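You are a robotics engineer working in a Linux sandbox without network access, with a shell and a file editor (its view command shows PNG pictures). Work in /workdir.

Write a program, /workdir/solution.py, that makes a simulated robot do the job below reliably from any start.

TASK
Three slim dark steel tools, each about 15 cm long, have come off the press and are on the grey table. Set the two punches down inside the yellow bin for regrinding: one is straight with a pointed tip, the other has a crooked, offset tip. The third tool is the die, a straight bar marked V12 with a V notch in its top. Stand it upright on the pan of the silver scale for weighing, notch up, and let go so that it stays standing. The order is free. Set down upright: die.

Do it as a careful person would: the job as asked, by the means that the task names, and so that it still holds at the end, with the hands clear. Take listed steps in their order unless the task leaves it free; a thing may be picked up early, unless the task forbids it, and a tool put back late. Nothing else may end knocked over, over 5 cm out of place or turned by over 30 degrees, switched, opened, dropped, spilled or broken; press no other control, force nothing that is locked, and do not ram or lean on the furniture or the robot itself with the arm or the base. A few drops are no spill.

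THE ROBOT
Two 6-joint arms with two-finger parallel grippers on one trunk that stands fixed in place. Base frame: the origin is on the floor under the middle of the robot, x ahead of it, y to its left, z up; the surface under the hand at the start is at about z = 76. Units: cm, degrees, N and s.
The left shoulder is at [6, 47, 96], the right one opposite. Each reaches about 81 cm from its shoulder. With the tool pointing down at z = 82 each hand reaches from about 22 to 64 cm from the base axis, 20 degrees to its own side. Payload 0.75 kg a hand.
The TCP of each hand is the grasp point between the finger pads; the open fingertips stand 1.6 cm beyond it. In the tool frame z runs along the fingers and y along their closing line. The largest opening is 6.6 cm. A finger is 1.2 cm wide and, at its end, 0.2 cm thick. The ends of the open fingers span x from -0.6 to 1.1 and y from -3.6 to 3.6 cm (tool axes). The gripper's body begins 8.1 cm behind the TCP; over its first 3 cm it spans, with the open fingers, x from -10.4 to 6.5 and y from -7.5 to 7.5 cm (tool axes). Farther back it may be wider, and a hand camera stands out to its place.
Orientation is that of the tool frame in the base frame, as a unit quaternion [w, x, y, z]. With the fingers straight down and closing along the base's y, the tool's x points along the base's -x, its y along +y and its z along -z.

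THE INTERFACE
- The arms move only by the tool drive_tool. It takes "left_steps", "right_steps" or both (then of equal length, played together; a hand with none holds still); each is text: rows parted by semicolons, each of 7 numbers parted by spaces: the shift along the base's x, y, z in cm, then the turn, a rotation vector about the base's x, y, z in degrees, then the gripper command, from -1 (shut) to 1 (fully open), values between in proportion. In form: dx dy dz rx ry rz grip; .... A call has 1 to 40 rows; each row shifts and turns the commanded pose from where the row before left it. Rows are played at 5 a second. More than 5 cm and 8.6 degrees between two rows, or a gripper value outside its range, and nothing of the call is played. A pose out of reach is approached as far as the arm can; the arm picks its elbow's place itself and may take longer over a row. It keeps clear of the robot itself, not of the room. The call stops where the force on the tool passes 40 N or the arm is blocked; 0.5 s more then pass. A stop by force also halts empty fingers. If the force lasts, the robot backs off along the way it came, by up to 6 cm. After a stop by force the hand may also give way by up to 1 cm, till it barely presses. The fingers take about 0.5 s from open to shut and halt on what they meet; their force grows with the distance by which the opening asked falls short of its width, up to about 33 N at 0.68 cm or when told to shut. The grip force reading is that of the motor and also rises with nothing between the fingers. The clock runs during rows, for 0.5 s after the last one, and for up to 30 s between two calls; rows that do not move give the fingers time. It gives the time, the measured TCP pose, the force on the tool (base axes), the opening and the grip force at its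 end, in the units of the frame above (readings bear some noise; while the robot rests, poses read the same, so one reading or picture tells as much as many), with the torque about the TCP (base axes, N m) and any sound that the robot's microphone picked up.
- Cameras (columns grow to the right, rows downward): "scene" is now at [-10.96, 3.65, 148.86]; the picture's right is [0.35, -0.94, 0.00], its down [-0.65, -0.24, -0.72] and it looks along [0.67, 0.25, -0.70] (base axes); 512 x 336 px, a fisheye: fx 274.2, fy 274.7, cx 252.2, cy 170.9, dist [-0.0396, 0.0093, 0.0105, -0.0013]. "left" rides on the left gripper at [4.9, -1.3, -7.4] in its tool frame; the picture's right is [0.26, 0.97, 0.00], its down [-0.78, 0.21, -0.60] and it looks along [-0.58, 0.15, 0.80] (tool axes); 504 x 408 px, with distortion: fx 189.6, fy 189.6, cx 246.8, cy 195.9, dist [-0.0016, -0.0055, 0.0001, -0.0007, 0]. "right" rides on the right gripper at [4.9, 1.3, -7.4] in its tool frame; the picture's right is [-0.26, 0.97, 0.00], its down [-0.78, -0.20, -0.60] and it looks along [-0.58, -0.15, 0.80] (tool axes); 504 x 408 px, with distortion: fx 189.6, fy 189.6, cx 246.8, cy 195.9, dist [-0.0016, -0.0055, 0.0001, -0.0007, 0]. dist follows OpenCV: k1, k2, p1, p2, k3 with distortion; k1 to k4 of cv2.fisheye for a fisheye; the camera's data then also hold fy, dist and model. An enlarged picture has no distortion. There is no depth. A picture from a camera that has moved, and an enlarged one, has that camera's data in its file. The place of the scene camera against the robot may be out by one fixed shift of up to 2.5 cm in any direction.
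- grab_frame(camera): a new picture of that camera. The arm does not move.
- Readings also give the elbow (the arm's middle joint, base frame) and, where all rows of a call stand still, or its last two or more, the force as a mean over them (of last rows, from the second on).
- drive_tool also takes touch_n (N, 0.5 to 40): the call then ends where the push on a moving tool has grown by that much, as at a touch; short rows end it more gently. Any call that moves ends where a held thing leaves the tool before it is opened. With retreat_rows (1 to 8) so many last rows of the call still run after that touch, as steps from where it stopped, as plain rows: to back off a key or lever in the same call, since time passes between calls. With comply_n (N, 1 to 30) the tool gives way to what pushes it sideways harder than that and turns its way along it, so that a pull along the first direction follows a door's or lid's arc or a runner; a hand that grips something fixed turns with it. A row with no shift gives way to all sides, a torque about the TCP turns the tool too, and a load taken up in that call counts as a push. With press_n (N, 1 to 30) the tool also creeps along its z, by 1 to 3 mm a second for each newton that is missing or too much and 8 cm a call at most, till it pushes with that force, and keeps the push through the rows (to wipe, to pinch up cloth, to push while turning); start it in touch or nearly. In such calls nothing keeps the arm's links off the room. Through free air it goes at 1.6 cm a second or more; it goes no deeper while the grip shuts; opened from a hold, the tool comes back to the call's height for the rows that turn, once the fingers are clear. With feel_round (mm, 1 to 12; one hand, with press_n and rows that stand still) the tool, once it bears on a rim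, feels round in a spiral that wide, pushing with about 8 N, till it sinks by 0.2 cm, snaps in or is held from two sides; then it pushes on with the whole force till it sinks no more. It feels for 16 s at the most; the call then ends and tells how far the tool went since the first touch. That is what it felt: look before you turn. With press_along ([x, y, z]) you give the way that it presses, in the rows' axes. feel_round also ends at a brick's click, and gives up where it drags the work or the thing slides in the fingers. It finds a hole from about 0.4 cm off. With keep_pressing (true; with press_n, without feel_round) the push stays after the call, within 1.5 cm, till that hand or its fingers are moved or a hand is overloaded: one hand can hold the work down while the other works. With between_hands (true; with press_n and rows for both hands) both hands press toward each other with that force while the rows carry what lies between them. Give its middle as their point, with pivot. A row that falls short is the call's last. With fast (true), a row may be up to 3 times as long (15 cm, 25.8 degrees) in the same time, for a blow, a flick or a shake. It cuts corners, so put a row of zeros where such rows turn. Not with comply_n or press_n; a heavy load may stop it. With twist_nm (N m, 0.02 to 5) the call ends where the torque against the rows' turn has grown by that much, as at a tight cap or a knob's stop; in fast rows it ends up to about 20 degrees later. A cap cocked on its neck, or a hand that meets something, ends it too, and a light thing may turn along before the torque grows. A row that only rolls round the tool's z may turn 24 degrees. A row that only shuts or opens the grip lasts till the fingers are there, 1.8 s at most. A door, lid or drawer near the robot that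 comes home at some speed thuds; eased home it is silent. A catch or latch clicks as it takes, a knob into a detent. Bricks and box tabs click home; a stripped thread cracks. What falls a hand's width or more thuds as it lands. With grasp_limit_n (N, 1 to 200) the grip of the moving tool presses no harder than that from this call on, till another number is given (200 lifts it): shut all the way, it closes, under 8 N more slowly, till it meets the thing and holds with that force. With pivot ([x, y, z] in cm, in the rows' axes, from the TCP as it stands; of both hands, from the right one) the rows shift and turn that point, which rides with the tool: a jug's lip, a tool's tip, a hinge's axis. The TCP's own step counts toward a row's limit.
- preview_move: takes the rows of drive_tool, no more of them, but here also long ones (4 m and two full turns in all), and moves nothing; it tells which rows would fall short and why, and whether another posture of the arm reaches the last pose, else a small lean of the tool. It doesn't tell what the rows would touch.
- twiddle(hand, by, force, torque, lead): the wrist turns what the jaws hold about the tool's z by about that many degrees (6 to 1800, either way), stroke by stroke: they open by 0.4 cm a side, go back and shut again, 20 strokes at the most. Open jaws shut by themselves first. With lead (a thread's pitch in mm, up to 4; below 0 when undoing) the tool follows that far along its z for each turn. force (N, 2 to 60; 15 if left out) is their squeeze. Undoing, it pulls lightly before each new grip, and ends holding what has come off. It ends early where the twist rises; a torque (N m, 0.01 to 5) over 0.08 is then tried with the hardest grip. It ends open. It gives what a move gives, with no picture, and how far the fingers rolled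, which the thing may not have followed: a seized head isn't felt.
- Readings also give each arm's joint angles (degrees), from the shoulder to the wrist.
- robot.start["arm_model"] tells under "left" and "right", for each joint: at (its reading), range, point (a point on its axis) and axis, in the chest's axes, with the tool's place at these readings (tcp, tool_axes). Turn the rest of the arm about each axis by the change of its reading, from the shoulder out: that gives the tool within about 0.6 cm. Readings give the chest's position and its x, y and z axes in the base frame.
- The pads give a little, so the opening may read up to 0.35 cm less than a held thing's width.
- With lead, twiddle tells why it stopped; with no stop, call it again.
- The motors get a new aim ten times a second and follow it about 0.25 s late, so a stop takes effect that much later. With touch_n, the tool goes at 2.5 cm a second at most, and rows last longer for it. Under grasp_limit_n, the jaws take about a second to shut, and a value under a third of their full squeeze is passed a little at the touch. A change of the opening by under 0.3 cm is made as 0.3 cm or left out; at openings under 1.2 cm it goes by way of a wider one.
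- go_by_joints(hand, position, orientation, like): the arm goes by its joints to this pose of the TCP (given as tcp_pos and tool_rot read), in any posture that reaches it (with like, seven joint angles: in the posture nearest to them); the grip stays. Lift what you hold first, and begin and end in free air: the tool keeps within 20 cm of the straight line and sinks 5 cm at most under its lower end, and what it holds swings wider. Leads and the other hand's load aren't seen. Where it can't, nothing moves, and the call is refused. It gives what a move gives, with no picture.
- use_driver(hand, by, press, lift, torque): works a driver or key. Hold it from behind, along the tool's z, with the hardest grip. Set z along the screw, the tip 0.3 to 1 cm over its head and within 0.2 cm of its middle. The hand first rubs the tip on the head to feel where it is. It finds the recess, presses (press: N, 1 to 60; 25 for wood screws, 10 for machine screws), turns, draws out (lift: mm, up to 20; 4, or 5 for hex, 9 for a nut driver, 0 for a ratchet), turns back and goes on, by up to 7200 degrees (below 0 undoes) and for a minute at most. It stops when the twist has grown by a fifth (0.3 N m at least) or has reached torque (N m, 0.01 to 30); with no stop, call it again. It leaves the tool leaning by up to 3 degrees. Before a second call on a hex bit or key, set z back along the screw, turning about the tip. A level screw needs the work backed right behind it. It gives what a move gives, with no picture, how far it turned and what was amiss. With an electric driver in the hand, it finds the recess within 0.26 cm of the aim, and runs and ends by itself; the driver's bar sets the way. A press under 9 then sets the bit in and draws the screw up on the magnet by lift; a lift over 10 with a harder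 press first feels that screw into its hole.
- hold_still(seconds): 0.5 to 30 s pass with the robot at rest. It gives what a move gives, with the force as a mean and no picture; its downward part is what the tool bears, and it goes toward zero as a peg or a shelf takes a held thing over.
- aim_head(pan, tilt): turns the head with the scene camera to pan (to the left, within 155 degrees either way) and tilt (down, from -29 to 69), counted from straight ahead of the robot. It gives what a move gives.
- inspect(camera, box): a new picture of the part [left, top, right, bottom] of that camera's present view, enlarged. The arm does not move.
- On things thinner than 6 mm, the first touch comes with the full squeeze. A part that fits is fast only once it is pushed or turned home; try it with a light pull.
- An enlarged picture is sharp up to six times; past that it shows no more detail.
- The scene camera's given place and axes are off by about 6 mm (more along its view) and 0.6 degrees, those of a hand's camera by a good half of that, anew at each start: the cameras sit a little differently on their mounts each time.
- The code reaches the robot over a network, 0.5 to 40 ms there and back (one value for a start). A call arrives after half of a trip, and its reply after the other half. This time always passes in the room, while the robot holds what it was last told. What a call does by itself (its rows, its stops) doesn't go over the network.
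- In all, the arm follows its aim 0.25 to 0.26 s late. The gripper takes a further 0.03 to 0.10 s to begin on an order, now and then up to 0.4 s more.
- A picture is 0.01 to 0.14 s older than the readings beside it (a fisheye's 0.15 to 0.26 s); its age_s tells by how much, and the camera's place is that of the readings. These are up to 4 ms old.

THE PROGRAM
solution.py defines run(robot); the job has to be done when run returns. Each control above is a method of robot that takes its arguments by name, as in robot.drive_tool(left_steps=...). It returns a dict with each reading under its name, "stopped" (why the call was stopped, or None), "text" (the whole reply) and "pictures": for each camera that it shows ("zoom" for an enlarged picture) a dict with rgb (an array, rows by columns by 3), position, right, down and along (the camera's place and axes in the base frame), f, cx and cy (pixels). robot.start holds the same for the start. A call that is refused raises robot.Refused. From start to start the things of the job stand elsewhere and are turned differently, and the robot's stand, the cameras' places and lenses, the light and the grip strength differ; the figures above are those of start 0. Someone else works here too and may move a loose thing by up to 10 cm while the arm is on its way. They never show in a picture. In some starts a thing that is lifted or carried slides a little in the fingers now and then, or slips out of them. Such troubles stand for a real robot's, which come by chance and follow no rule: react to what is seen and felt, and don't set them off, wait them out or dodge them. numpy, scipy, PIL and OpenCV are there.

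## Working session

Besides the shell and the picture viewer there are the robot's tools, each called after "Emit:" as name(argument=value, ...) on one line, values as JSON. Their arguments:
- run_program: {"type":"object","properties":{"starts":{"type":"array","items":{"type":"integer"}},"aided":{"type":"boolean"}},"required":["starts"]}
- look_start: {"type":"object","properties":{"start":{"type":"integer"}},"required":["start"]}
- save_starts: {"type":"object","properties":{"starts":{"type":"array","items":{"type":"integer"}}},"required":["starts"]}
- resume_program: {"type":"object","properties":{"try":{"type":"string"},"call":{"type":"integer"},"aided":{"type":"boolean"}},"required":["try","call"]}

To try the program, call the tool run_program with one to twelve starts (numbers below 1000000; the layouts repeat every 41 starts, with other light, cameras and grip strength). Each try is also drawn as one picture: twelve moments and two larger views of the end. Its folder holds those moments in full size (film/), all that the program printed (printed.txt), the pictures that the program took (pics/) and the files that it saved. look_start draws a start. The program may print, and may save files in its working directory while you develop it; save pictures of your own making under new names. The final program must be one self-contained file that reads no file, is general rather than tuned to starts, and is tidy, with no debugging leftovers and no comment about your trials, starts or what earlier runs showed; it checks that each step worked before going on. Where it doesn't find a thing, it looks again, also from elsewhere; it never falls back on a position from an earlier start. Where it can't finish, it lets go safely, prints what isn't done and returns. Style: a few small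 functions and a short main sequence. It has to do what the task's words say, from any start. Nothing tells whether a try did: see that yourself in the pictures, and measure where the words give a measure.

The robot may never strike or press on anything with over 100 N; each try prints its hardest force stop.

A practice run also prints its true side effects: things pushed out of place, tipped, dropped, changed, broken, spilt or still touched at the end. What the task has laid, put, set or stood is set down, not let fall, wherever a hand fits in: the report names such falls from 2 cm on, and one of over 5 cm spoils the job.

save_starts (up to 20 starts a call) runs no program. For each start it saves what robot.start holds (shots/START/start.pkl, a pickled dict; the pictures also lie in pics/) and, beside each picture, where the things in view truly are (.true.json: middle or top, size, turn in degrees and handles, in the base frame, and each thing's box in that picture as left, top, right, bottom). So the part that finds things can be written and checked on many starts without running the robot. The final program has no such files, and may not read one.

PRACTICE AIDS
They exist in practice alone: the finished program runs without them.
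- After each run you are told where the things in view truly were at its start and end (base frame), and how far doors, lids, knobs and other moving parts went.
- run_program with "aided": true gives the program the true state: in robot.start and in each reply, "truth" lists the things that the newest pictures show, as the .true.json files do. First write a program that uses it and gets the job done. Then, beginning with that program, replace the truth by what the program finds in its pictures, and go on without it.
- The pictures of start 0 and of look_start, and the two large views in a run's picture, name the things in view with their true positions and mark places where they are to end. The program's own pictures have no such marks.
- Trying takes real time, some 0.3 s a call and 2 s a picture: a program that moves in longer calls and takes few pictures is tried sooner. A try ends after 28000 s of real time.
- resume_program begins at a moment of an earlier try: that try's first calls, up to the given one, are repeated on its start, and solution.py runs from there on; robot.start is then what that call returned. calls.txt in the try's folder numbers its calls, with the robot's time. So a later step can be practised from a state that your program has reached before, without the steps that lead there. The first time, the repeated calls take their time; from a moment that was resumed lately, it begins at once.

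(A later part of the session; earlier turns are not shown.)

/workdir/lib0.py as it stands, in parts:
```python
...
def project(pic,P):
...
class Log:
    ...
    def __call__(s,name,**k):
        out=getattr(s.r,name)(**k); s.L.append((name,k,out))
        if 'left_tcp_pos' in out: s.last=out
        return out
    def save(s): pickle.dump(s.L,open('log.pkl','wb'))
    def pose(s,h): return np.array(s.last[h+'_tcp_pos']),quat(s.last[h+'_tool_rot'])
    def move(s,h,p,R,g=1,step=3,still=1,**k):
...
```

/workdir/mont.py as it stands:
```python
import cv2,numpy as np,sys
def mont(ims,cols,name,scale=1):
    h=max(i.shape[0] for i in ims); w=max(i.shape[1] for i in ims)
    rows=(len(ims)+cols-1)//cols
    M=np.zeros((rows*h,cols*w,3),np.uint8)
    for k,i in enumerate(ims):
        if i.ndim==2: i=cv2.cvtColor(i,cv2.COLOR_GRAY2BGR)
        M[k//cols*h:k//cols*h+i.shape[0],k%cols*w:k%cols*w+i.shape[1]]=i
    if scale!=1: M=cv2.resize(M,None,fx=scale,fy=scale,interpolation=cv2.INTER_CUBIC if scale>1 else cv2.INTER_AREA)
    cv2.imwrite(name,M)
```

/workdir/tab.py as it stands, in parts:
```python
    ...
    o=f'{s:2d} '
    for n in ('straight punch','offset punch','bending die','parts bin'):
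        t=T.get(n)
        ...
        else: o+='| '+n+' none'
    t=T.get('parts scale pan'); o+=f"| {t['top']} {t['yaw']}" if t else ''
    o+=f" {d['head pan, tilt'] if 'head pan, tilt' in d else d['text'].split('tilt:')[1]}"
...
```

View /workdir/v/a.png

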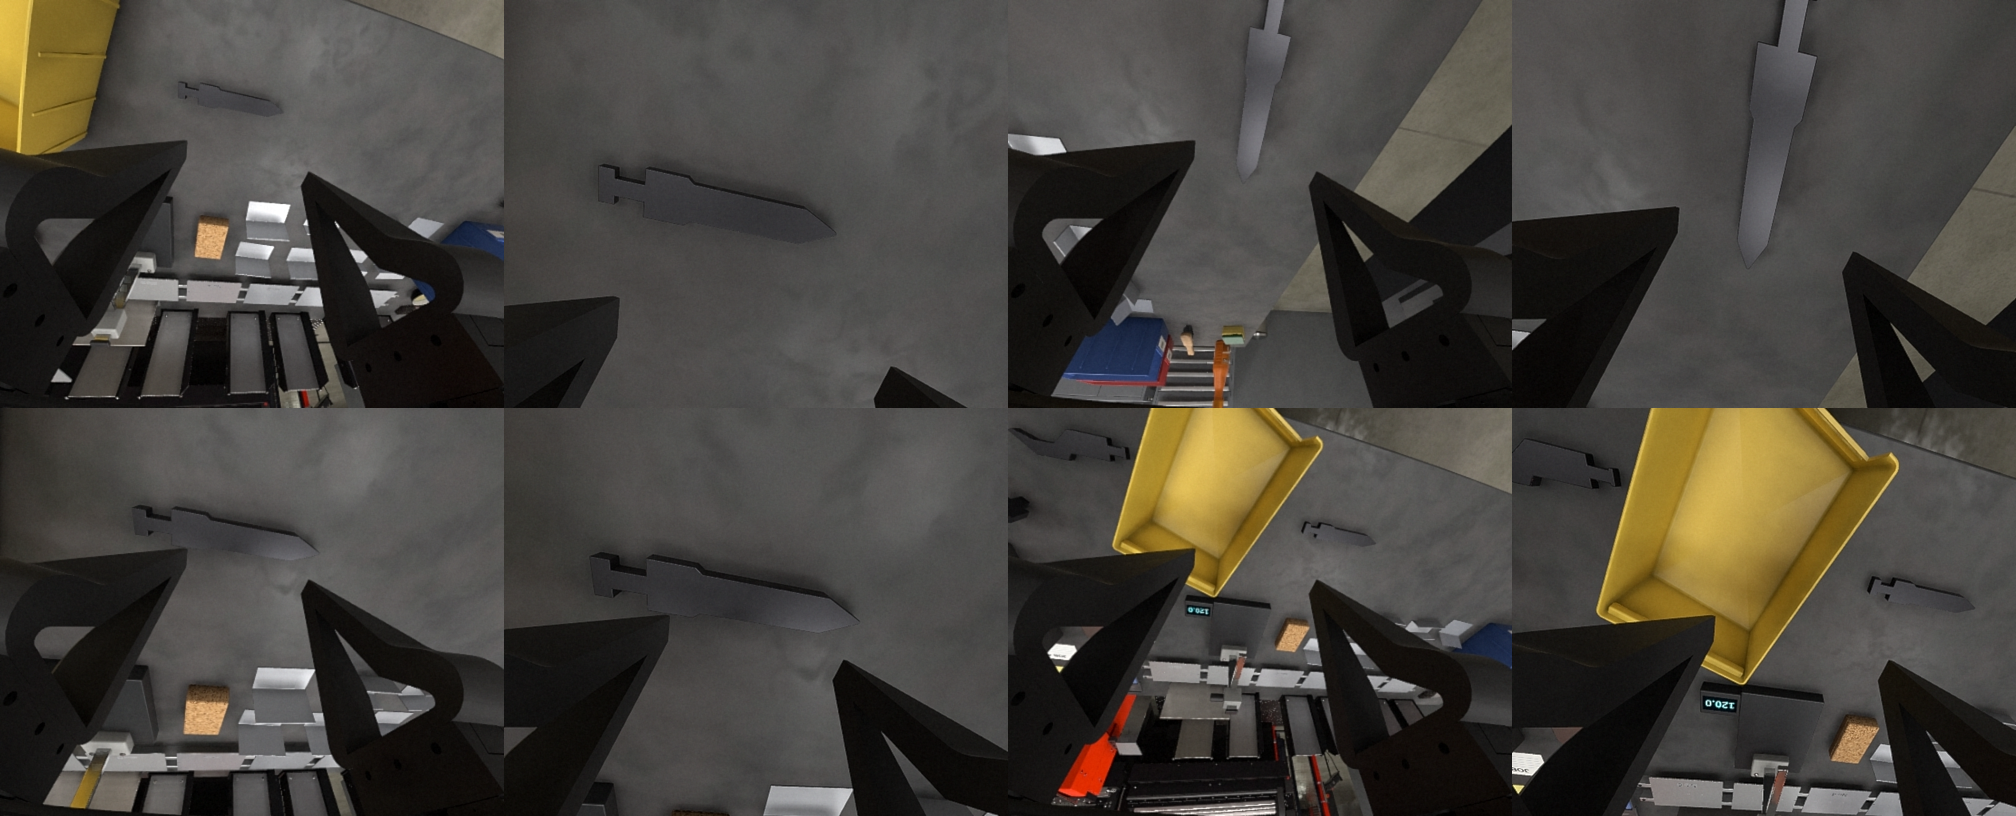

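View /workdir/v/b.png

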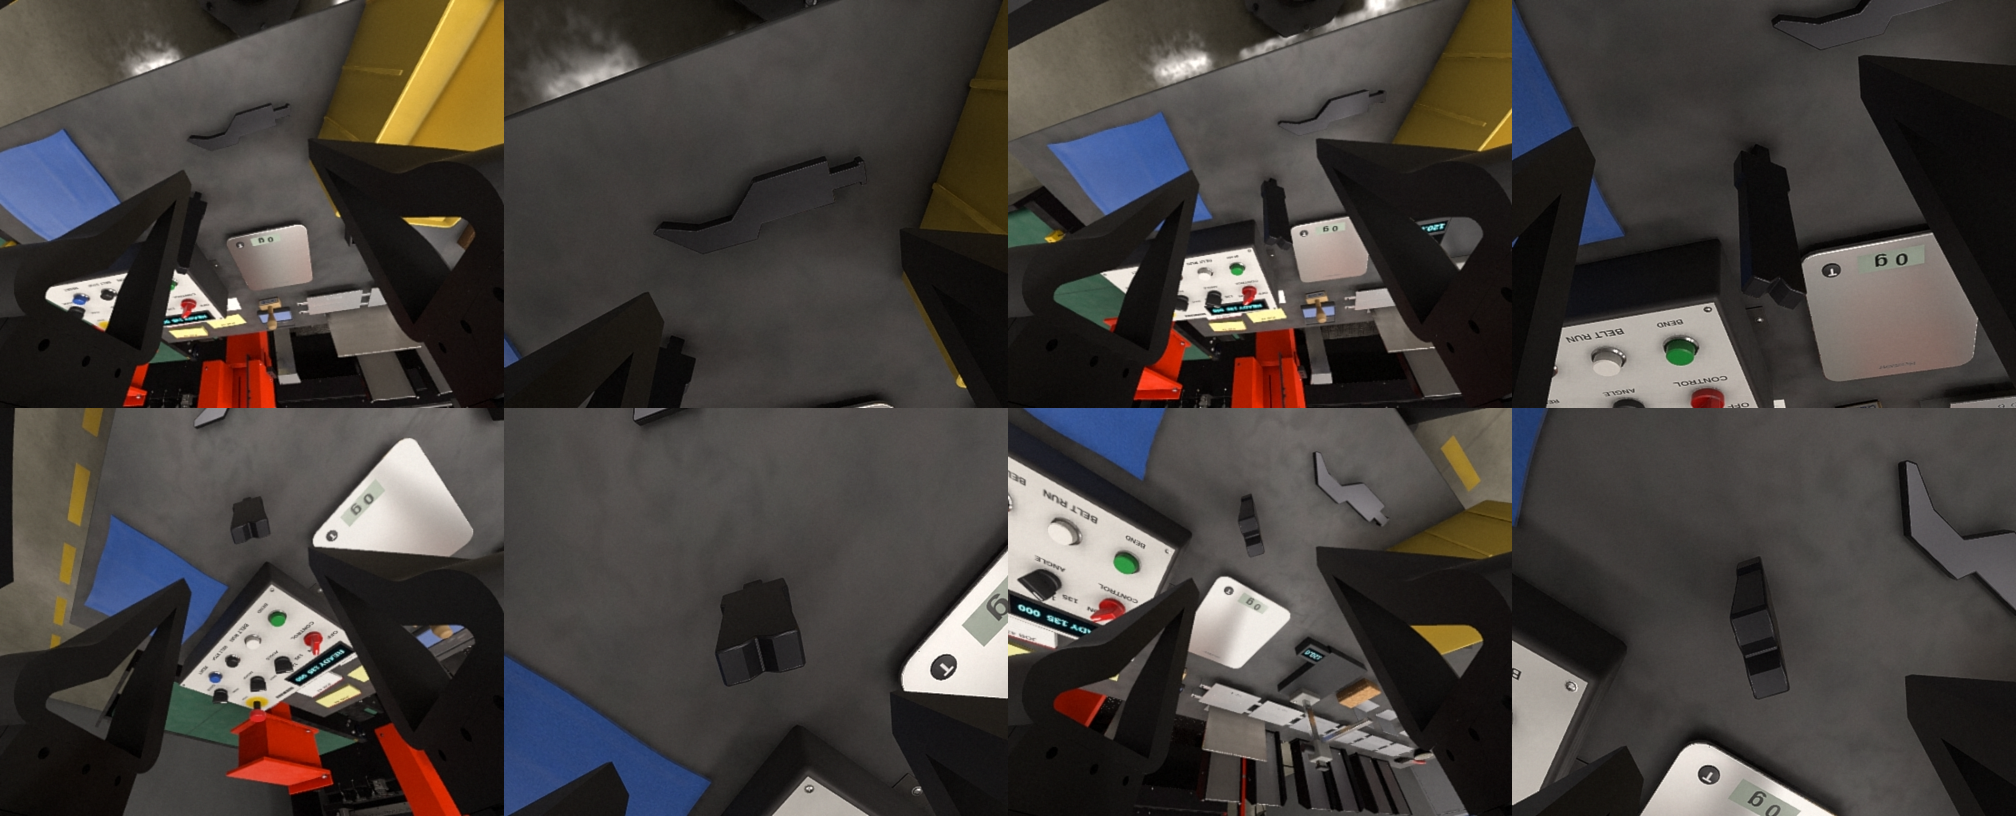

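```bash
cd /workdir; cat > ortho.py <<'E'
from lib0 import *
from mont import mont
def pics(run):
    L=pickle.load(open(f'runs/{run}/log.pkl','rb'))
    return [(i,c,p) for i,(n,k,o) in enumerate(L) for c,p in o.get('pictures',{}).items()]
def plane(pic,O,U,V,ru,rv_,s,gain=2.2,grid=True):
    u=np.arange(ru[0]*s,ru[1]*s)/s; v=np.arange(rv_[0]*s,rv_[1]*s)/s
    uu,vv=np.meshgrid(u,v[::-1])
    P=np.array(O)+uu[...,None]*np.array(U)+vv[...,None]*np.array(V)
    q=project(pic,P.reshape(-1,3)).reshape(*uu.shape,2).astype(np.float32)
    im=cv2.remap(pic['rgb'][...,::-1].copy(),q[...,0],q[...,1],cv2.INTER_CUBIC)
    im=np.clip(im*gain,0,255).astype(np.uint8)
    if grid:
        for a in range(int(np.ceil(ru[0])),int(ru[1])+1):
            for b in range(int(np.ceil(rv_[0])),int(rv_[1])+1):
                cv2.circle(im,(int((a-ru[0])*s),int(len(v)-1-(b-rv_[0])*s)),2 if a and b else 3,(0,255,0) if a and b else (0,0,255),-1)
    return im
E
python3 -c "
from ortho import *
Z=[p for i,c,p in pics('004_start0') if c=='zoom'][4:]
a=np.radians(140)
ims=[plane(Z[0],[41,31,77.5],[0,1,0],[-1,0,0],(-10,10),(-4,4),60),
plane(Z[1],[36.5,-14,77.5],[0,-1,0],[1,0,0],(-10,10),(-4,4),60,3.),
plane(Z[2],np.array([46.1,-24.6,83.5])+.75*np.array([np.cos(a),np.sin(a),0]),[0,0,1],[np.sin(a),-np.cos(a),0],(-10,10),(-4,4),60,4.)]
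mont(ims,1,'v/a.png')
"
```

```text
(no output)
```

View /workdir/v/a.png

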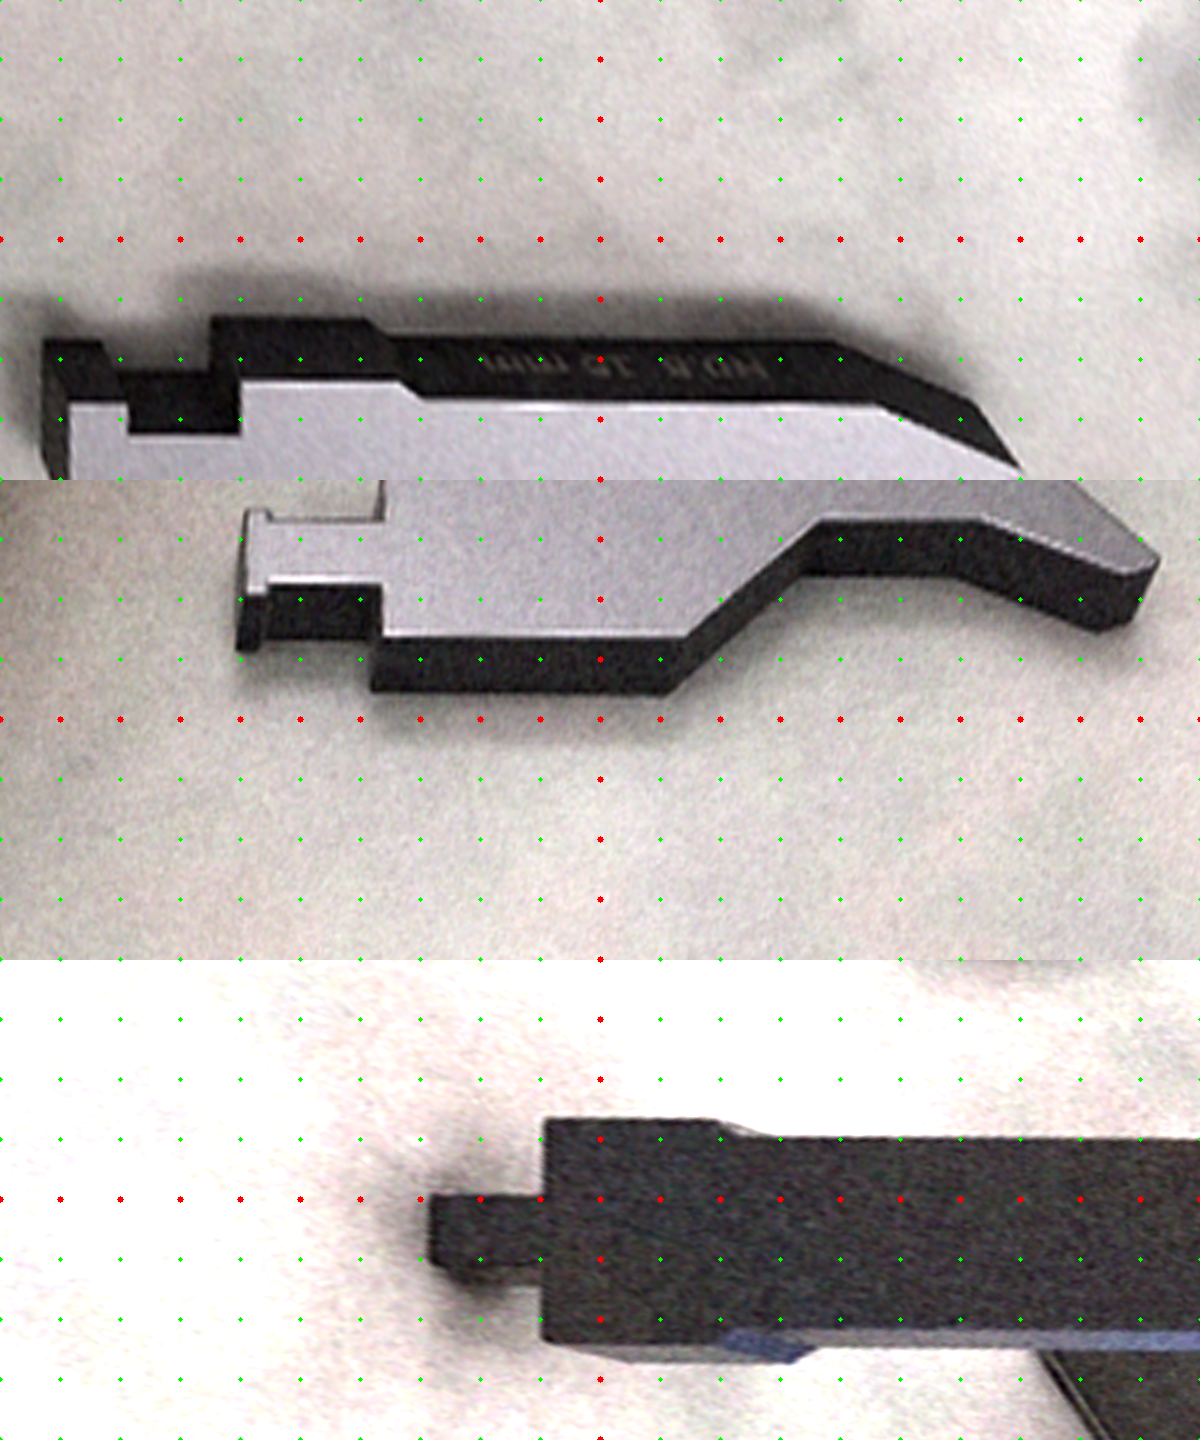

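```bash
cd /workdir; python3 -c "
from ortho import *
Z=[p for i,c,p in pics('004_start0') if c=='zoom'][4:]
for p in Z: p['position']=np.array([-13.2,1.43,147.44])
a=np.radians(140)
ims=[plane(Z[0],[41,31,77.5],[0,1,0],[-1,0,0],(-9,9),(-3,3),80),
plane(Z[1],[36.5,-14,77.5],[0,-1,0],[1,0,0],(-9,9),(-3,3),80,3.),
plane(Z[2],np.array([46.1,-24.6,83.5])+.75*np.array([np.cos(a),np.sin(a),0]),[0,0,1],[np.sin(a),-np.cos(a),0],(-9,9),(-3,3),80,4.)]
mont(ims,1,'v/a.png')
"
```

```text
(no output)
```

View /workdir/v/a.png

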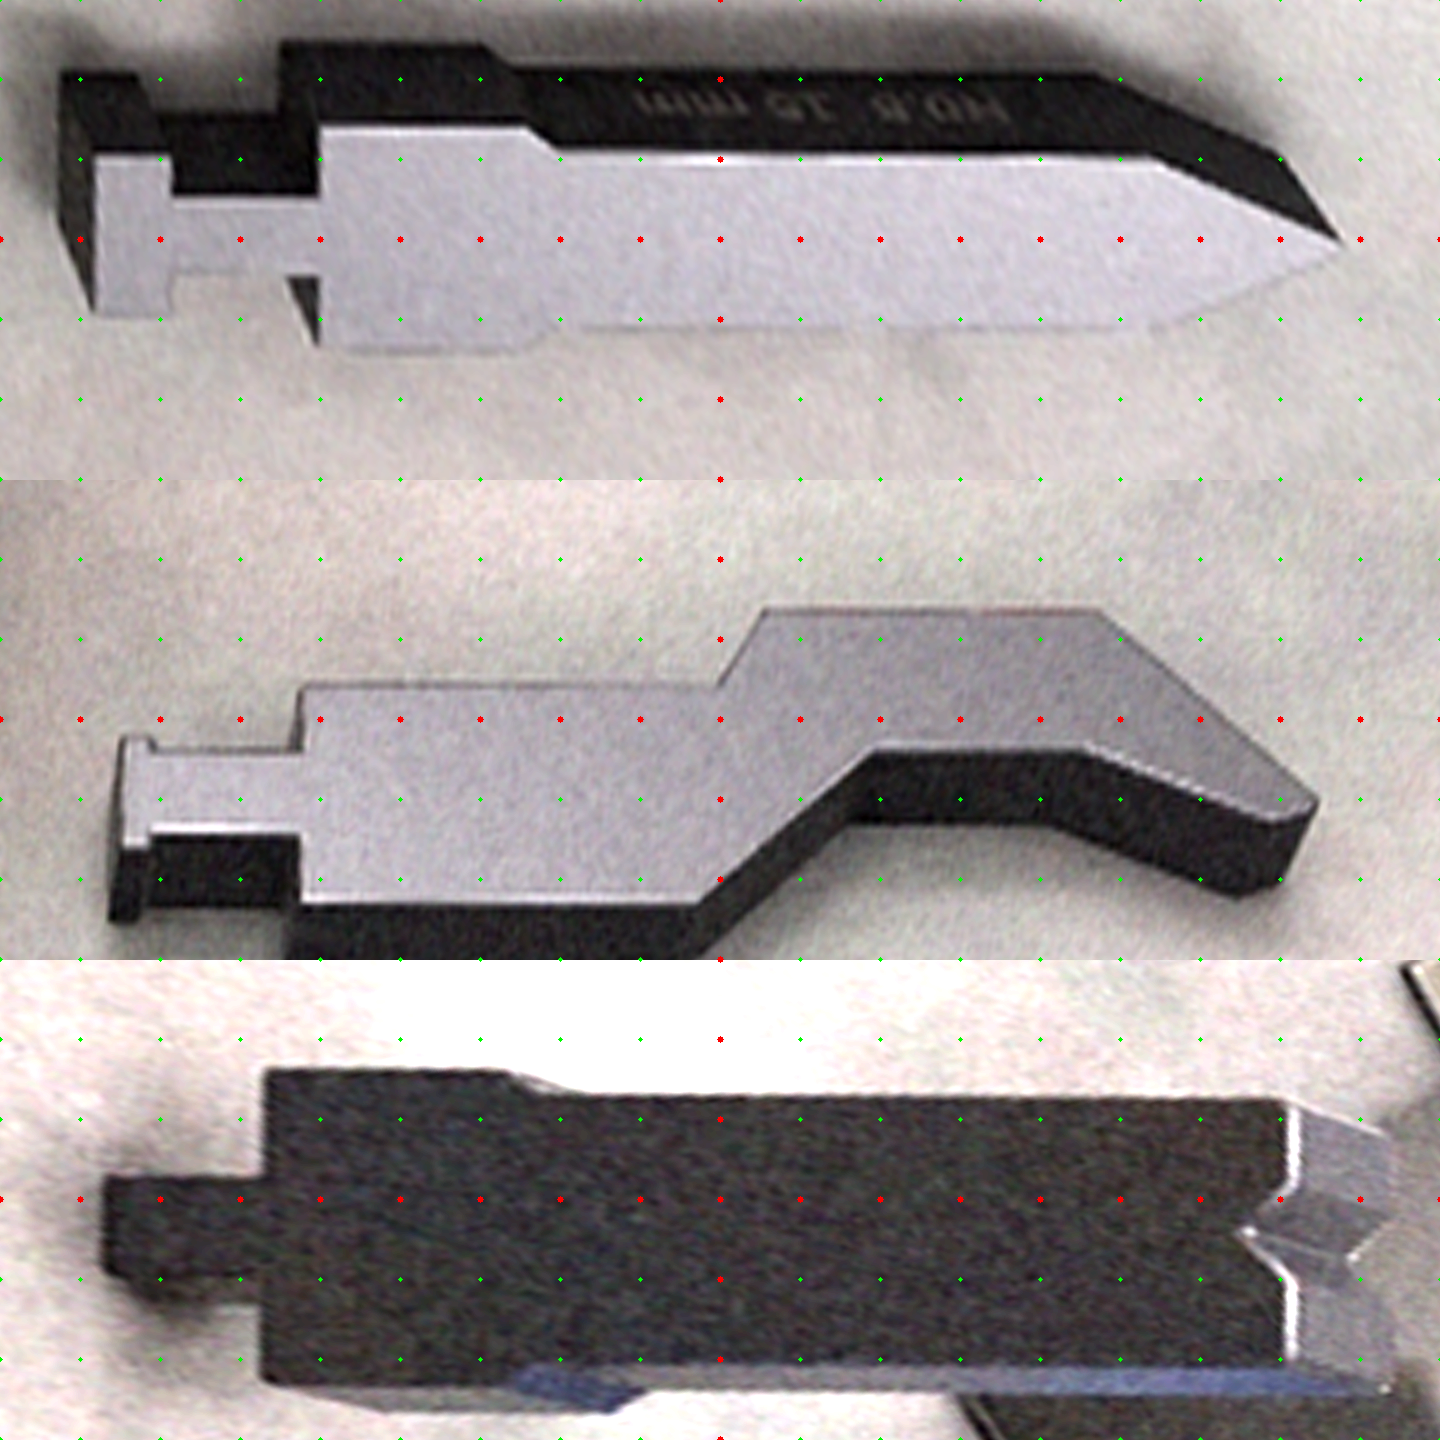

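```bash
cd /workdir; mkdir -p src; cat > src/p1_geometry.py <<'E'
import cv2
import numpy as np
from scipy.spatial.transform import Rotation

TABLE = 76.0
UP = np.array([0.0, 0.0, 1.0])


# ---------------------------------------------------------------- poses (4 x 4 matrices, cm and degrees)

def pose(at=(0, 0, 0), turn=(0, 0, 0)):
    """The pose at a place, turned by a rotation vector or a rotation matrix."""
    out = np.eye(4)
    turn = np.asarray(turn, float)
    out[:3, :3] = turn if turn.ndim == 2 else Rotation.from_rotvec(turn, degrees=True).as_matrix()
    out[:3, 3] = at
    return out


def apply(frame, points):
    return np.asarray(points) @ frame[:3, :3].T + frame[:3, 3]


def inverse(frame):
    return np.linalg.inv(frame)


def step_between(start, end):
    """Shift and rotation vector, in base axes, that take one pose to the other."""
    turn = Rotation.from_matrix(end[:3, :3] @ start[:3, :3].T).as_rotvec(degrees=True)
    return np.r_[end[:3, 3] - start[:3, 3], turn]


def stepped(frame, step):
    step = np.r_[step, np.zeros(6 - len(step))]
    return pose(frame[:3, 3] + step[:3], pose(turn=step[3:])[:3, :3] @ frame[:3, :3])


def norm(vector):
    return np.linalg.norm(vector, axis=-1)


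def unit(vector):
    return vector / np.maximum(norm(vector), 1e-9)[..., None]
E
cat > src/p2_shapes.py <<'E'


# ---------------------------------------------------------------- shapes

class Shape:
    """Flat faces with points along their edges. `look` is 'dark', 'bright' or 'yellow' against the table."""

    def __init__(self, faces, look, spacing):
        self.faces = [np.array(face, float) for face in faces]
        self.look = look
        self.normals = np.array([unit(np.cross(f, np.roll(f, -1, 0)).sum(0)) for f in self.faces])
        self.middles = np.array([face.mean(0) for face in self.faces])
        self.corners = np.vstack(self.faces)
        edges = {tuple(sorted((tuple(a), tuple(b)))) for f in self.faces for a, b in zip(f, np.roll(f, -1, 0))}
        points, tangents = [], []
        for a, b in np.array(sorted(edges)):
            count = round(norm(b - a) / spacing)
            points += [a + (b - a) * (i + 0.5) / count for i in range(count)]
            tangents += [unit(b - a)] * count
        self.points, self.tangents = np.array(points), np.array(tangents)


def prism(outline, low, high):
    """The faces of a counter-clockwise outline drawn out along z; the two caps come last."""
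    sides = [[(*a, low), (*b, low), (*b, high), (*a, high)] for a, b in zip(outline, outline[1:] + outline[:1])]
    return sides + [[(*p, low) for p in outline[::-1]], [(*p, high) for p in outline]]


def mirrored(half):
    return [(x, -y) for x, y in half] + [(x, y) for x, y in half[::-1] if y]


def rounded_rectangle(length, width, radius):
    return [(np.sign(np.cos(mid)) * (length / 2 - radius) + radius * np.cos(mid + arc),
             np.sign(np.sin(mid)) * (width / 2 - radius) + radius * np.sin(mid + arc))
            for mid in np.radians([45, 135, 225, 315]) for arc in np.radians([-45, -15, 15, 45])]


def bin_faces():
    """A tapered stacking bin; its low front is at +x."""
    def corner(x, y, z):
        draft = BIN_DRAFT * (1 - z / BIN_HEIGHT)
        return x * (BIN_LENGTH / 2 - draft), y * (BIN_WIDTH / 2 - draft), z
    walls = [((1, -1), (1, 1), BIN_FRONT), ((1, 1), (-1, 1), BIN_HEIGHT),
             ((-1, 1), (-1, -1), BIN_HEIGHT), ((-1, -1), (1, -1), BIN_HEIGHT)]
    faces = [[corner(*a, 0), corner(*b, 0), corner(*b, top), corner(*a, top)] for a, b, top in walls]
    faces.append([corner(*a, 0) for a, _, _ in walls[::-1]])
    return faces + [face[::-1] for face in faces]


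BIN_LENGTH, BIN_WIDTH, BIN_HEIGHT, BIN_FRONT, BIN_DRAFT = 23.4, 14.9, 12.5, 6.5, 0.7
HALF_THICK, PAN_HEIGHT = 0.75, 1.8
# The tools' x runs from the tang to the tip or the notch, their z through the thickness.
STRAIGHT = Shape(prism(mirrored([(-7.8, 1), (-6.85, 1), (-6.85, .5), (-5, .5), (-5, 1.4), (-2.4, 1.4), (-2.05, 1.1),
                                 (5.4, 1.1), (7.8, 0)]), -HALF_THICK, HALF_THICK), 'dark', 0.5)
OFFSET = Shape(prism([(-7.5, -1.2), (-7.1, -1.2), (-7.1, -1), (-5.25, -1), (-5.25, -1.9), (-.25, -1.9), (1.95, .1),
                      (4.55, .1), (7, -.85), (7.5, -.55), (4.75, 1.9), (.55, 1.9), (0, .9), (-5.25, .9), (-5.25, 0),
                      (-7.1, 0), (-7.1, .2), (-7.5, .2)], -HALF_THICK, HALF_THICK), 'dark', 0.5)
DIE = Shape(prism(mirrored([(-7.5, .65), (-5.5, .65), (-5.5, 2), (-2.5, 2), (-1.5, 1.7), (7.5, 1.7), (7.5, .6),
                            (6.9, 0)]), -HALF_THICK, HALF_THICK), 'dark', 0.5)
SCALE = Shape(prism(rounded_rectangle(22, 17, 1.6), PAN_HEIGHT - 0.1, PAN_HEIGHT)[-1:], 'bright', 0.7)
BIN = Shape(bin_faces(), 'yellow', 1.0)
E
cat > t_overlay.py <<'E'
exec(open('src/p1_geometry.py').read()); exec(open('src/p2_shapes.py').read())
from ortho import pics,project,mont
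def draw(pic,items,gain=1.6,s=2):
    im=np.clip(pic['rgb'][...,::-1]*gain,0,255).astype(np.uint8); im=cv2.resize(im,None,fx=s,fy=s,interpolation=cv2.INTER_CUBIC)
    for sh,T in items:
        for f in sh.faces:
            q=(project(pic,apply(T,f))+.5)*s-.5
            cv2.polylines(im,[np.int32(q*16)],True,(255,0,255),1,cv2.LINE_AA,4)
    return im
Z=[p for i,c,p in pics('004_start0') if c=='zoom'][4:]
for p in Z: p['position']=np.array([-13.2,1.43,147.44])
it=[(BIN,pose([37.7,6.4,76],[0,0,-204])),(SCALE,pose([68,-15,76]))]
mont([draw(Z[3],it,1.2),draw(Z[4],it,1.2)],2,'v/a.png')
E
python3 t_overlay.py
```

```text
(no output)
```

View /workdir/v/a.png

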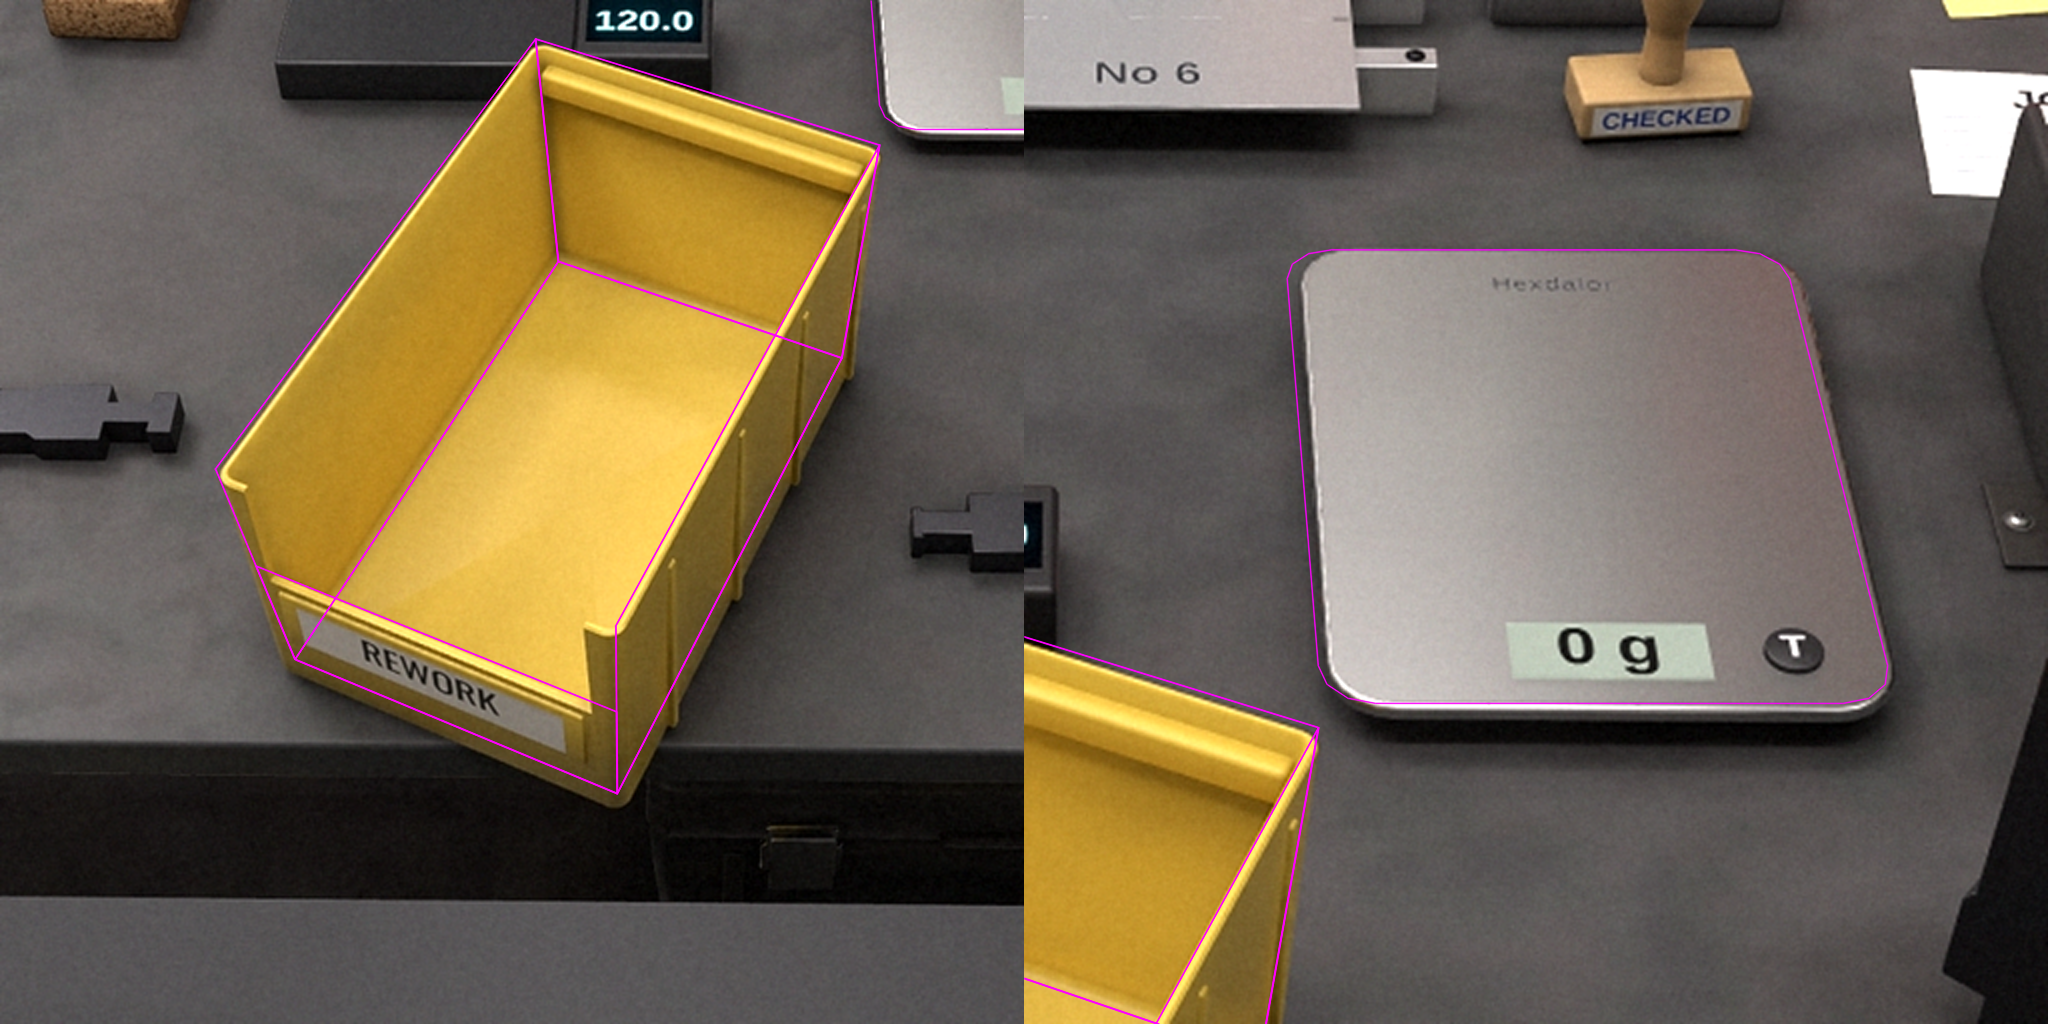

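```bash
cd /workdir; python3 - <<'E'
s=open('src/p2_shapes.py').read()
a=s.index('def bin_faces'); b=s.index('BIN_LENGTH, BIN_WIDTH, BIN_HEIGHT')
s=s[:a]+'''def bin_faces():
    """A stacking bin with its low front at +x; each wall is seen from both sides."""
    x, y, cut = BIN_LENGTH / 2, BIN_WIDTH / 2, 0.35
    rim = [(x, y - 1.2), (x, y - cut), (x - cut, y), (cut - x, y), (-x, y - cut)]
    rim += [(a, -b) for a, b in rim[::-1]]
    foot = [(a - 0.2 * np.sign(a), b - 0.2 * np.sign(b), 0) for a, b in rim]
    faces = [[foot[i], foot[i + 1], (*rim[i + 1], BIN_HEIGHT), (*rim[i], BIN_HEIGHT)] for i in range(len(rim) - 1)]
    faces += [[foot[-1], foot[0], (*rim[0], BIN_FRONT), (*rim[-1], BIN_FRONT)], foot[::-1]]
    return faces + [face[::-1] for face in faces]


'''+s[b:]
s=s.replace("BIN_LENGTH, BIN_WIDTH, BIN_HEIGHT, BIN_FRONT, BIN_DRAFT = 23.4, 14.9, 12.5, 6.5, 0.7","BIN_LENGTH, BIN_WIDTH, BIN_HEIGHT, BIN_FRONT = 23.5, 15.0, 12.5, 6.5")
s=s.replace("SCALE = Shape(prism(rounded_rectangle(22, 17, 1.6), PAN_HEIGHT - 0.1, PAN_HEIGHT)[-1:], 'bright', 0.7)","SCALE = Shape(prism(rounded_rectangle(22, 17, 2.0), PAN_HEIGHT - 0.5, PAN_HEIGHT), 'bright', 0.7)")
open('src/p2_shapes.py','w').write(s)
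E
cat > src/p3_vision.py <<'E'


# ---------------------------------------------------------------- fitting shapes to pictures

FREE, FIXED = 1e3, 1e-3
RESTING = (FREE, FREE, FIXED, FIXED, FIXED, FREE)
HIDDEN = 9


class Body:
    """A pose that a fit may move away from where it is expected, within `doubt` (cm and degrees, base axes)."""

    def __init__(self, expected, doubt, shape=None, guess=None):
        self.expected, self.doubt, self.shape = expected, np.array(doubt, float), shape
        self.pose = expected if guess is None else guess


class View:
    """An enlarged picture, taken by a camera that rides on the body `carrier`."""

    def __init__(self, picture, carrier, carrier_as_read):
        self.f, self.centre = picture['f'], np.array([picture['cx'], picture['cy']])
        self.carrier, self.mount = carrier, inverse(carrier_as_read) @ camera_pose(picture)
        self.rgb = picture['rgb'].astype(np.float32)
        self.hidden = np.zeros(self.rgb.shape[:2], np.uint8)
        self.slopes = {}

    @property
    def camera(self):
        return self.carrier.pose @ self.mount

    def pixels(self, points):
        local = apply(inverse(self.camera), points)
        return local[..., :2] / np.maximum(local[..., 2:], 0.5) * self.f + self.centre

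    def paint(self, canvas, points, value):
        corners = np.clip(self.pixels(points), -2e4, 2e4)
        cv2.fillPoly(canvas, [np.int32(corners * 16)], value, shift=4)

    def slope(self, look, blur):
        """The gradient of the picture as that look shows in it, in contrast per blur length."""
        if (look, blur) not in self.slopes:
            red, green, blue = np.moveaxis(self.rgb, -1, 0)
            if look == 'yellow':
                image = np.clip(np.log((np.minimum(red, green * 1.2) + 12) / (blue + 12)), 0.15, 0.75)
            else:
                image = np.log((red + green + blue) / 3 + 15)
            image = cv2.GaussianBlur(image, (0, 0), blur)
            self.slopes[look, blur] = np.dstack(np.gradient(image)[::-1]) * np.float32(2.5 * blur)
        return self.slopes[look, blur]


def camera_pose(picture):
    axes = np.transpose([picture['right'], picture['down'], picture['along']])
    return pose(picture['position'], Rotation.from_matrix(axes).as_matrix())


def sample(image, pixels, outside=0, mode=cv2.INTER_LINEAR):
    return cv2.remap(image, np.float32(pixels), None, mode, borderValue=outside)


def visible_edges(view, shape, frame):
    """Edge points that the view shows: places, picture normals toward the brighter side, and if that side is known."""
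    eye = apply(inverse(frame), view.camera[:3, 3])
    facing = np.flatnonzero(((eye - shape.middles) * shape.normals).sum(1) > 0)
    tones = np.zeros(view.hidden.shape, np.int16)
    for i in sorted(facing, key=lambda i: (len(shape.faces[i]) > 4, -norm(eye - shape.middles[i]))):
        shiny = frame[2, :3] @ shape.normals[i] > 0.6
        view.paint(tones, apply(frame, shape.faces[i]), 2 if shape.look != 'dark' else 1 if shiny else -2)
    tones[view.hidden > 0] = HIDDEN
    points = apply(frame, shape.points)
    pixels = view.pixels(points)
    along = unit(view.pixels(points + 0.05 * shape.tangents @ frame[:3, :3].T) - pixels)
    normals = along[:, ::-1] * (1, -1)
    sides = pixels[:, None] + normals[:, None] * [[1.5], [-1.5]]
    ahead, behind = sample(tones, sides, HIDDEN, cv2.INTER_NEAREST).T
    seen = (ahead != behind) & (ahead != HIDDEN) & (behind != HIDDEN) & (apply(inverse(view.camera), points)[:, 2] > 2)
    return points[seen], (normals * np.sign(ahead - behind)[:, None])[seen], (abs(ahead - behind) > 1)[seen]


def edge_offsets(view, body, reach):
    """For each visible edge point, how many pixels away the picture has that edge, and how clearly."""
    points, normals, signed = visible_edges(view, body.shape, body.pose)
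    if not len(points):
        return points, normals, np.zeros(0), np.zeros(0)
    span = np.linspace(-1, 1, 21)
    probes = view.pixels(points)[:, None] + normals[:, None] * (span * reach)[:, None]
    blur = 1.2 if reach < 8 else 2.0
    contrast = (sample(view.slope(body.shape.look, blur), probes) * normals[:, None]).sum(-1)
    contrast = np.where(signed[:, None], np.maximum(contrast, 0), abs(contrast))
    contrast[sample(view.hidden, probes, 1, cv2.INTER_NEAREST) > 0] = 0
    best = np.clip(np.argmax(np.sqrt(contrast) * (1 - 0.5 * span ** 2), 1), 1, len(span) - 2)
    rows = np.arange(len(best))
    before, peak, after = (contrast[rows, best + i] for i in (-1, 0, 1))
    between = np.clip((after - before) / np.maximum(2 * (2 * peak - before - after), 1e-6), -1, 1)
    return points, normals, (span[best] + 0.1 * between) * reach, peak ** 2 / (peak ** 2 + 0.08 ** 2)


def fit(sights, reach=16.0):
    """Moves things and cameras till the edges of each (view, thing) pair lie on those in the picture."""
    bodies = list(dict.fromkeys(body for view, thing in sights for body in (view.carrier, thing)))
    inverse_doubt = 1 / np.concatenate([body.doubt for body in bodies])
    for reach in np.r_[np.geomspace(reach, 3, 9), 3, 3]:
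        normal = np.diag(inverse_doubt ** 2)
        wish = np.concatenate([step_between(body.pose, body.expected) for body in bodies]) * inverse_doubt ** 2
        for view, thing in sights:
            points, normals, offsets, clarity = edge_offsets(view, thing, reach)
            local = apply(inverse(view.camera), points)
            pull = np.c_[normals, -(normals * local[:, :2]).sum(1) / local[:, 2]] * view.f / local[:, 2:]
            pull = pull @ view.camera[:3, :3].T
            rows = np.zeros((len(points), len(wish)))
            for body, sign in ((thing, 1), (view.carrier, -1)):
                first = 6 * bodies.index(body)
                rows[:, first:first + 6] = sign * np.c_[pull, np.radians(np.cross(points - body.pose[:3, 3], pull))]
            weights = clarity / (1 + (offsets / (0.3 * reach)) ** 2) / (0.5 * reach) ** 2
            normal += rows.T @ (rows * weights[:, None])
            wish += rows.T @ (weights * offsets)
        damping = np.tile([1, 1, 1, 0.05, 0.05, 0.05], len(bodies)) * 0.3
        for body, step in zip(bodies, np.linalg.solve(normal + np.diag(damping), wish).reshape(-1, 6)):
            body.pose = stepped(body.pose, step)
    for body, variance in zip(bodies, np.diag(np.linalg.inv(normal)).reshape(-1, 6)):
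        body.spread = np.sqrt(variance)


def match(view, thing):
    """The share of the thing's visible edges that the picture confirms, and how many points that share is of."""
    points, _, offsets, clarity = edge_offsets(view, thing, 4.0)
    slack = 1 + 0.06 * view.f / norm(points - view.camera[:3, 3])
    return (clarity / (1 + (offsets / slack) ** 4)).sum() / max(len(points), 1), len(points)


def search(view, shape, starts, half, cell, count=3):
    """Slides each start pose over the table by up to `half`; gives the poses whose edges the picture shows best."""
    axis = np.arange(-half, half + cell / 2, cell)
    shifts = np.stack(np.broadcast_arrays(axis[:, None], axis[None], 0), -1).reshape(-1, 3)
    to_camera = inverse(view.camera)
    local_shifts = np.float32(shifts @ to_camera[:3, :3].T)
    blur = round(max(1.2, 0.4 * cell * view.f / norm(starts[0][:3, 3] - view.camera[:3, 3])), 1)
    slope = view.slope(shape.look, blur) * (view.hidden == 0)[..., None]
    slope = slope / (norm(slope)[..., None] + np.float32(0.1))
    scores = np.zeros((len(starts), len(shifts)))
    for score, start in zip(scores, starts):
        points, normals, signed = visible_edges(view, shape, start)
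        if len(points) > 15:
            keep = slice(None, None, 1 + len(points) // 80)
            local = np.float32(apply(to_camera, points[keep]))[:, None] + local_shifts
            pixels = local[..., :2] / np.maximum(local[..., 2:], 0.5) * view.f + np.float32(view.centre)
            agreement = np.einsum('psk,pk->ps', sample(slope, pixels), np.float32(normals[keep]))
            score[:] = np.where(signed[keep, None], agreement, abs(agreement)).mean(0)
    found = []
    for _ in range(count):
        start, shift = np.unravel_index(scores.argmax(), scores.shape)
        found.append(stepped(starts[start], shifts[shift]))
        alike = [norm(step_between(other, starts[start])[3:]) < 25 for other in starts]
        scores[np.ix_(alike, norm(shifts - shifts[shift]) < 2.5)] = -1
    return found
E
cat > dev.py <<'E'
import glob,pickle,json,time
for _f in sorted(glob.glob('/workdir/src/p*.py')): exec(compile(open(_f).read(),_f,'exec'))
from mont import mont
np.set_printoptions(precision=2,suppress=True,linewidth=170)
def load(run): return pickle.load(open(glob.glob(f'/workdir/runs/{run}*/log.pkl')[0],'rb'))
def read_pose(o,h):
    q=o[h+'_tool_rot']; return pose(o[h+'_tcp_pos'],Rotation.from_quat([*q[1:],q[0]]).as_matrix())
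def undist(p):
    if p.get('dist') is None: return p
    K=np.array([[p['f'],0,p['cx']],[0,p['fy'],p['cy']],[0,0,1]])
    return dict(p,rgb=cv2.undistort(p['rgb'],K,np.array(p['dist'],float)))
def show(view,things,gain=1.6,s=1):
    im=np.clip(view.rgb[...,::-1]*gain,0,255).astype(np.uint8); im[view.hidden>0,2]=90
    im=cv2.resize(im,None,fx=s,fy=s,interpolation=cv2.INTER_CUBIC)
    for t in things:
        P,N,off,cl=edge_offsets(view,t,4.)
        for q,o,c in zip((view.pixels(P)+.5)*s-.5,off,cl):
            cv2.circle(im,tuple(np.int32(q*16)),14,(0,255,0) if c>.4 and abs(o)<1.5 else (0,0,255),-1,cv2.LINE_AA,4)
    return im
def true_pose(t):
    n=t['name']; c=t.get('centre')
    if n=='straight punch': return STRAIGHT,pose([*c[:2],76.75],[0,0,90])
    if n=='offset punch': return OFFSET,pose([*c[:2],76.75],[0,0,-90])
    if n=='bending die': return DIE,pose(c,[0,0,t['yaw']])@pose(turn=[0,-90,0])
    if n=='parts bin': return BIN,pose([*c[:2],76],[0,0,t['yaw']-90])
    if n=='parts scale pan': return SCALE,pose([t['top'][0]-1.8,t['top'][1],76])
E
cat > t1.py <<'E'
from dev import *
L=load('004')
Z=[o['pictures']['zoom'] for n,k,o in L if n=='inspect'][4:]
T={t['name']:true_pose(t) for t in L[0][2]['truth'] if true_pose(t)}
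B={n:Body(p,[.03,.03,.01,.01,.01,.3],s) for n,(s,p) in T.items()}
c0=camera_pose(Z[0]); cam=Body(c0,[3,3,3,1,1,1],guess=stepped(c0,[-2.8,1.43,-1.3]))
V=[View(p,cam,c0) for p in Z]
S=list(zip(V,[B[n] for n in ('straight punch','offset punch','bending die','parts bin','parts scale pan')]))
t=time.time(); fit(S); print(time.time()-t)
print(step_between(c0,cam.pose),cam.spread)
for v,b in S: print(match(v,b),step_between(b.expected,b.pose))
mont([show(v,[b]) for v,b in S],3,'v/a.png')
E
python3 t1.py
```

```text
0.12808012962341309
[-2.05  1.34 -0.74 -0.21  0.49  0.46] [0.07 0.15 0.09 0.08 0.06 0.06]
(np.float64(0.7789673341916973), 130) [-0.04  0.04 -0.   -0.   -0.    0.16]
(np.float64(0.9098691532603173), 128) [-0.01  0.   -0.   -0.   -0.    0.19]
(np.float64(0.7310669278408766), 95) [-0.02 -0.04 -0.   -0.   -0.    0.05]
(np.float64(0.8768583166057914), 112) [ 0.05  0.03  0.   -0.    0.    0.41]
(np.float64(0.794676552854362), 120) [ 0.03 -0.03  0.    0.    0.    0.02]
```

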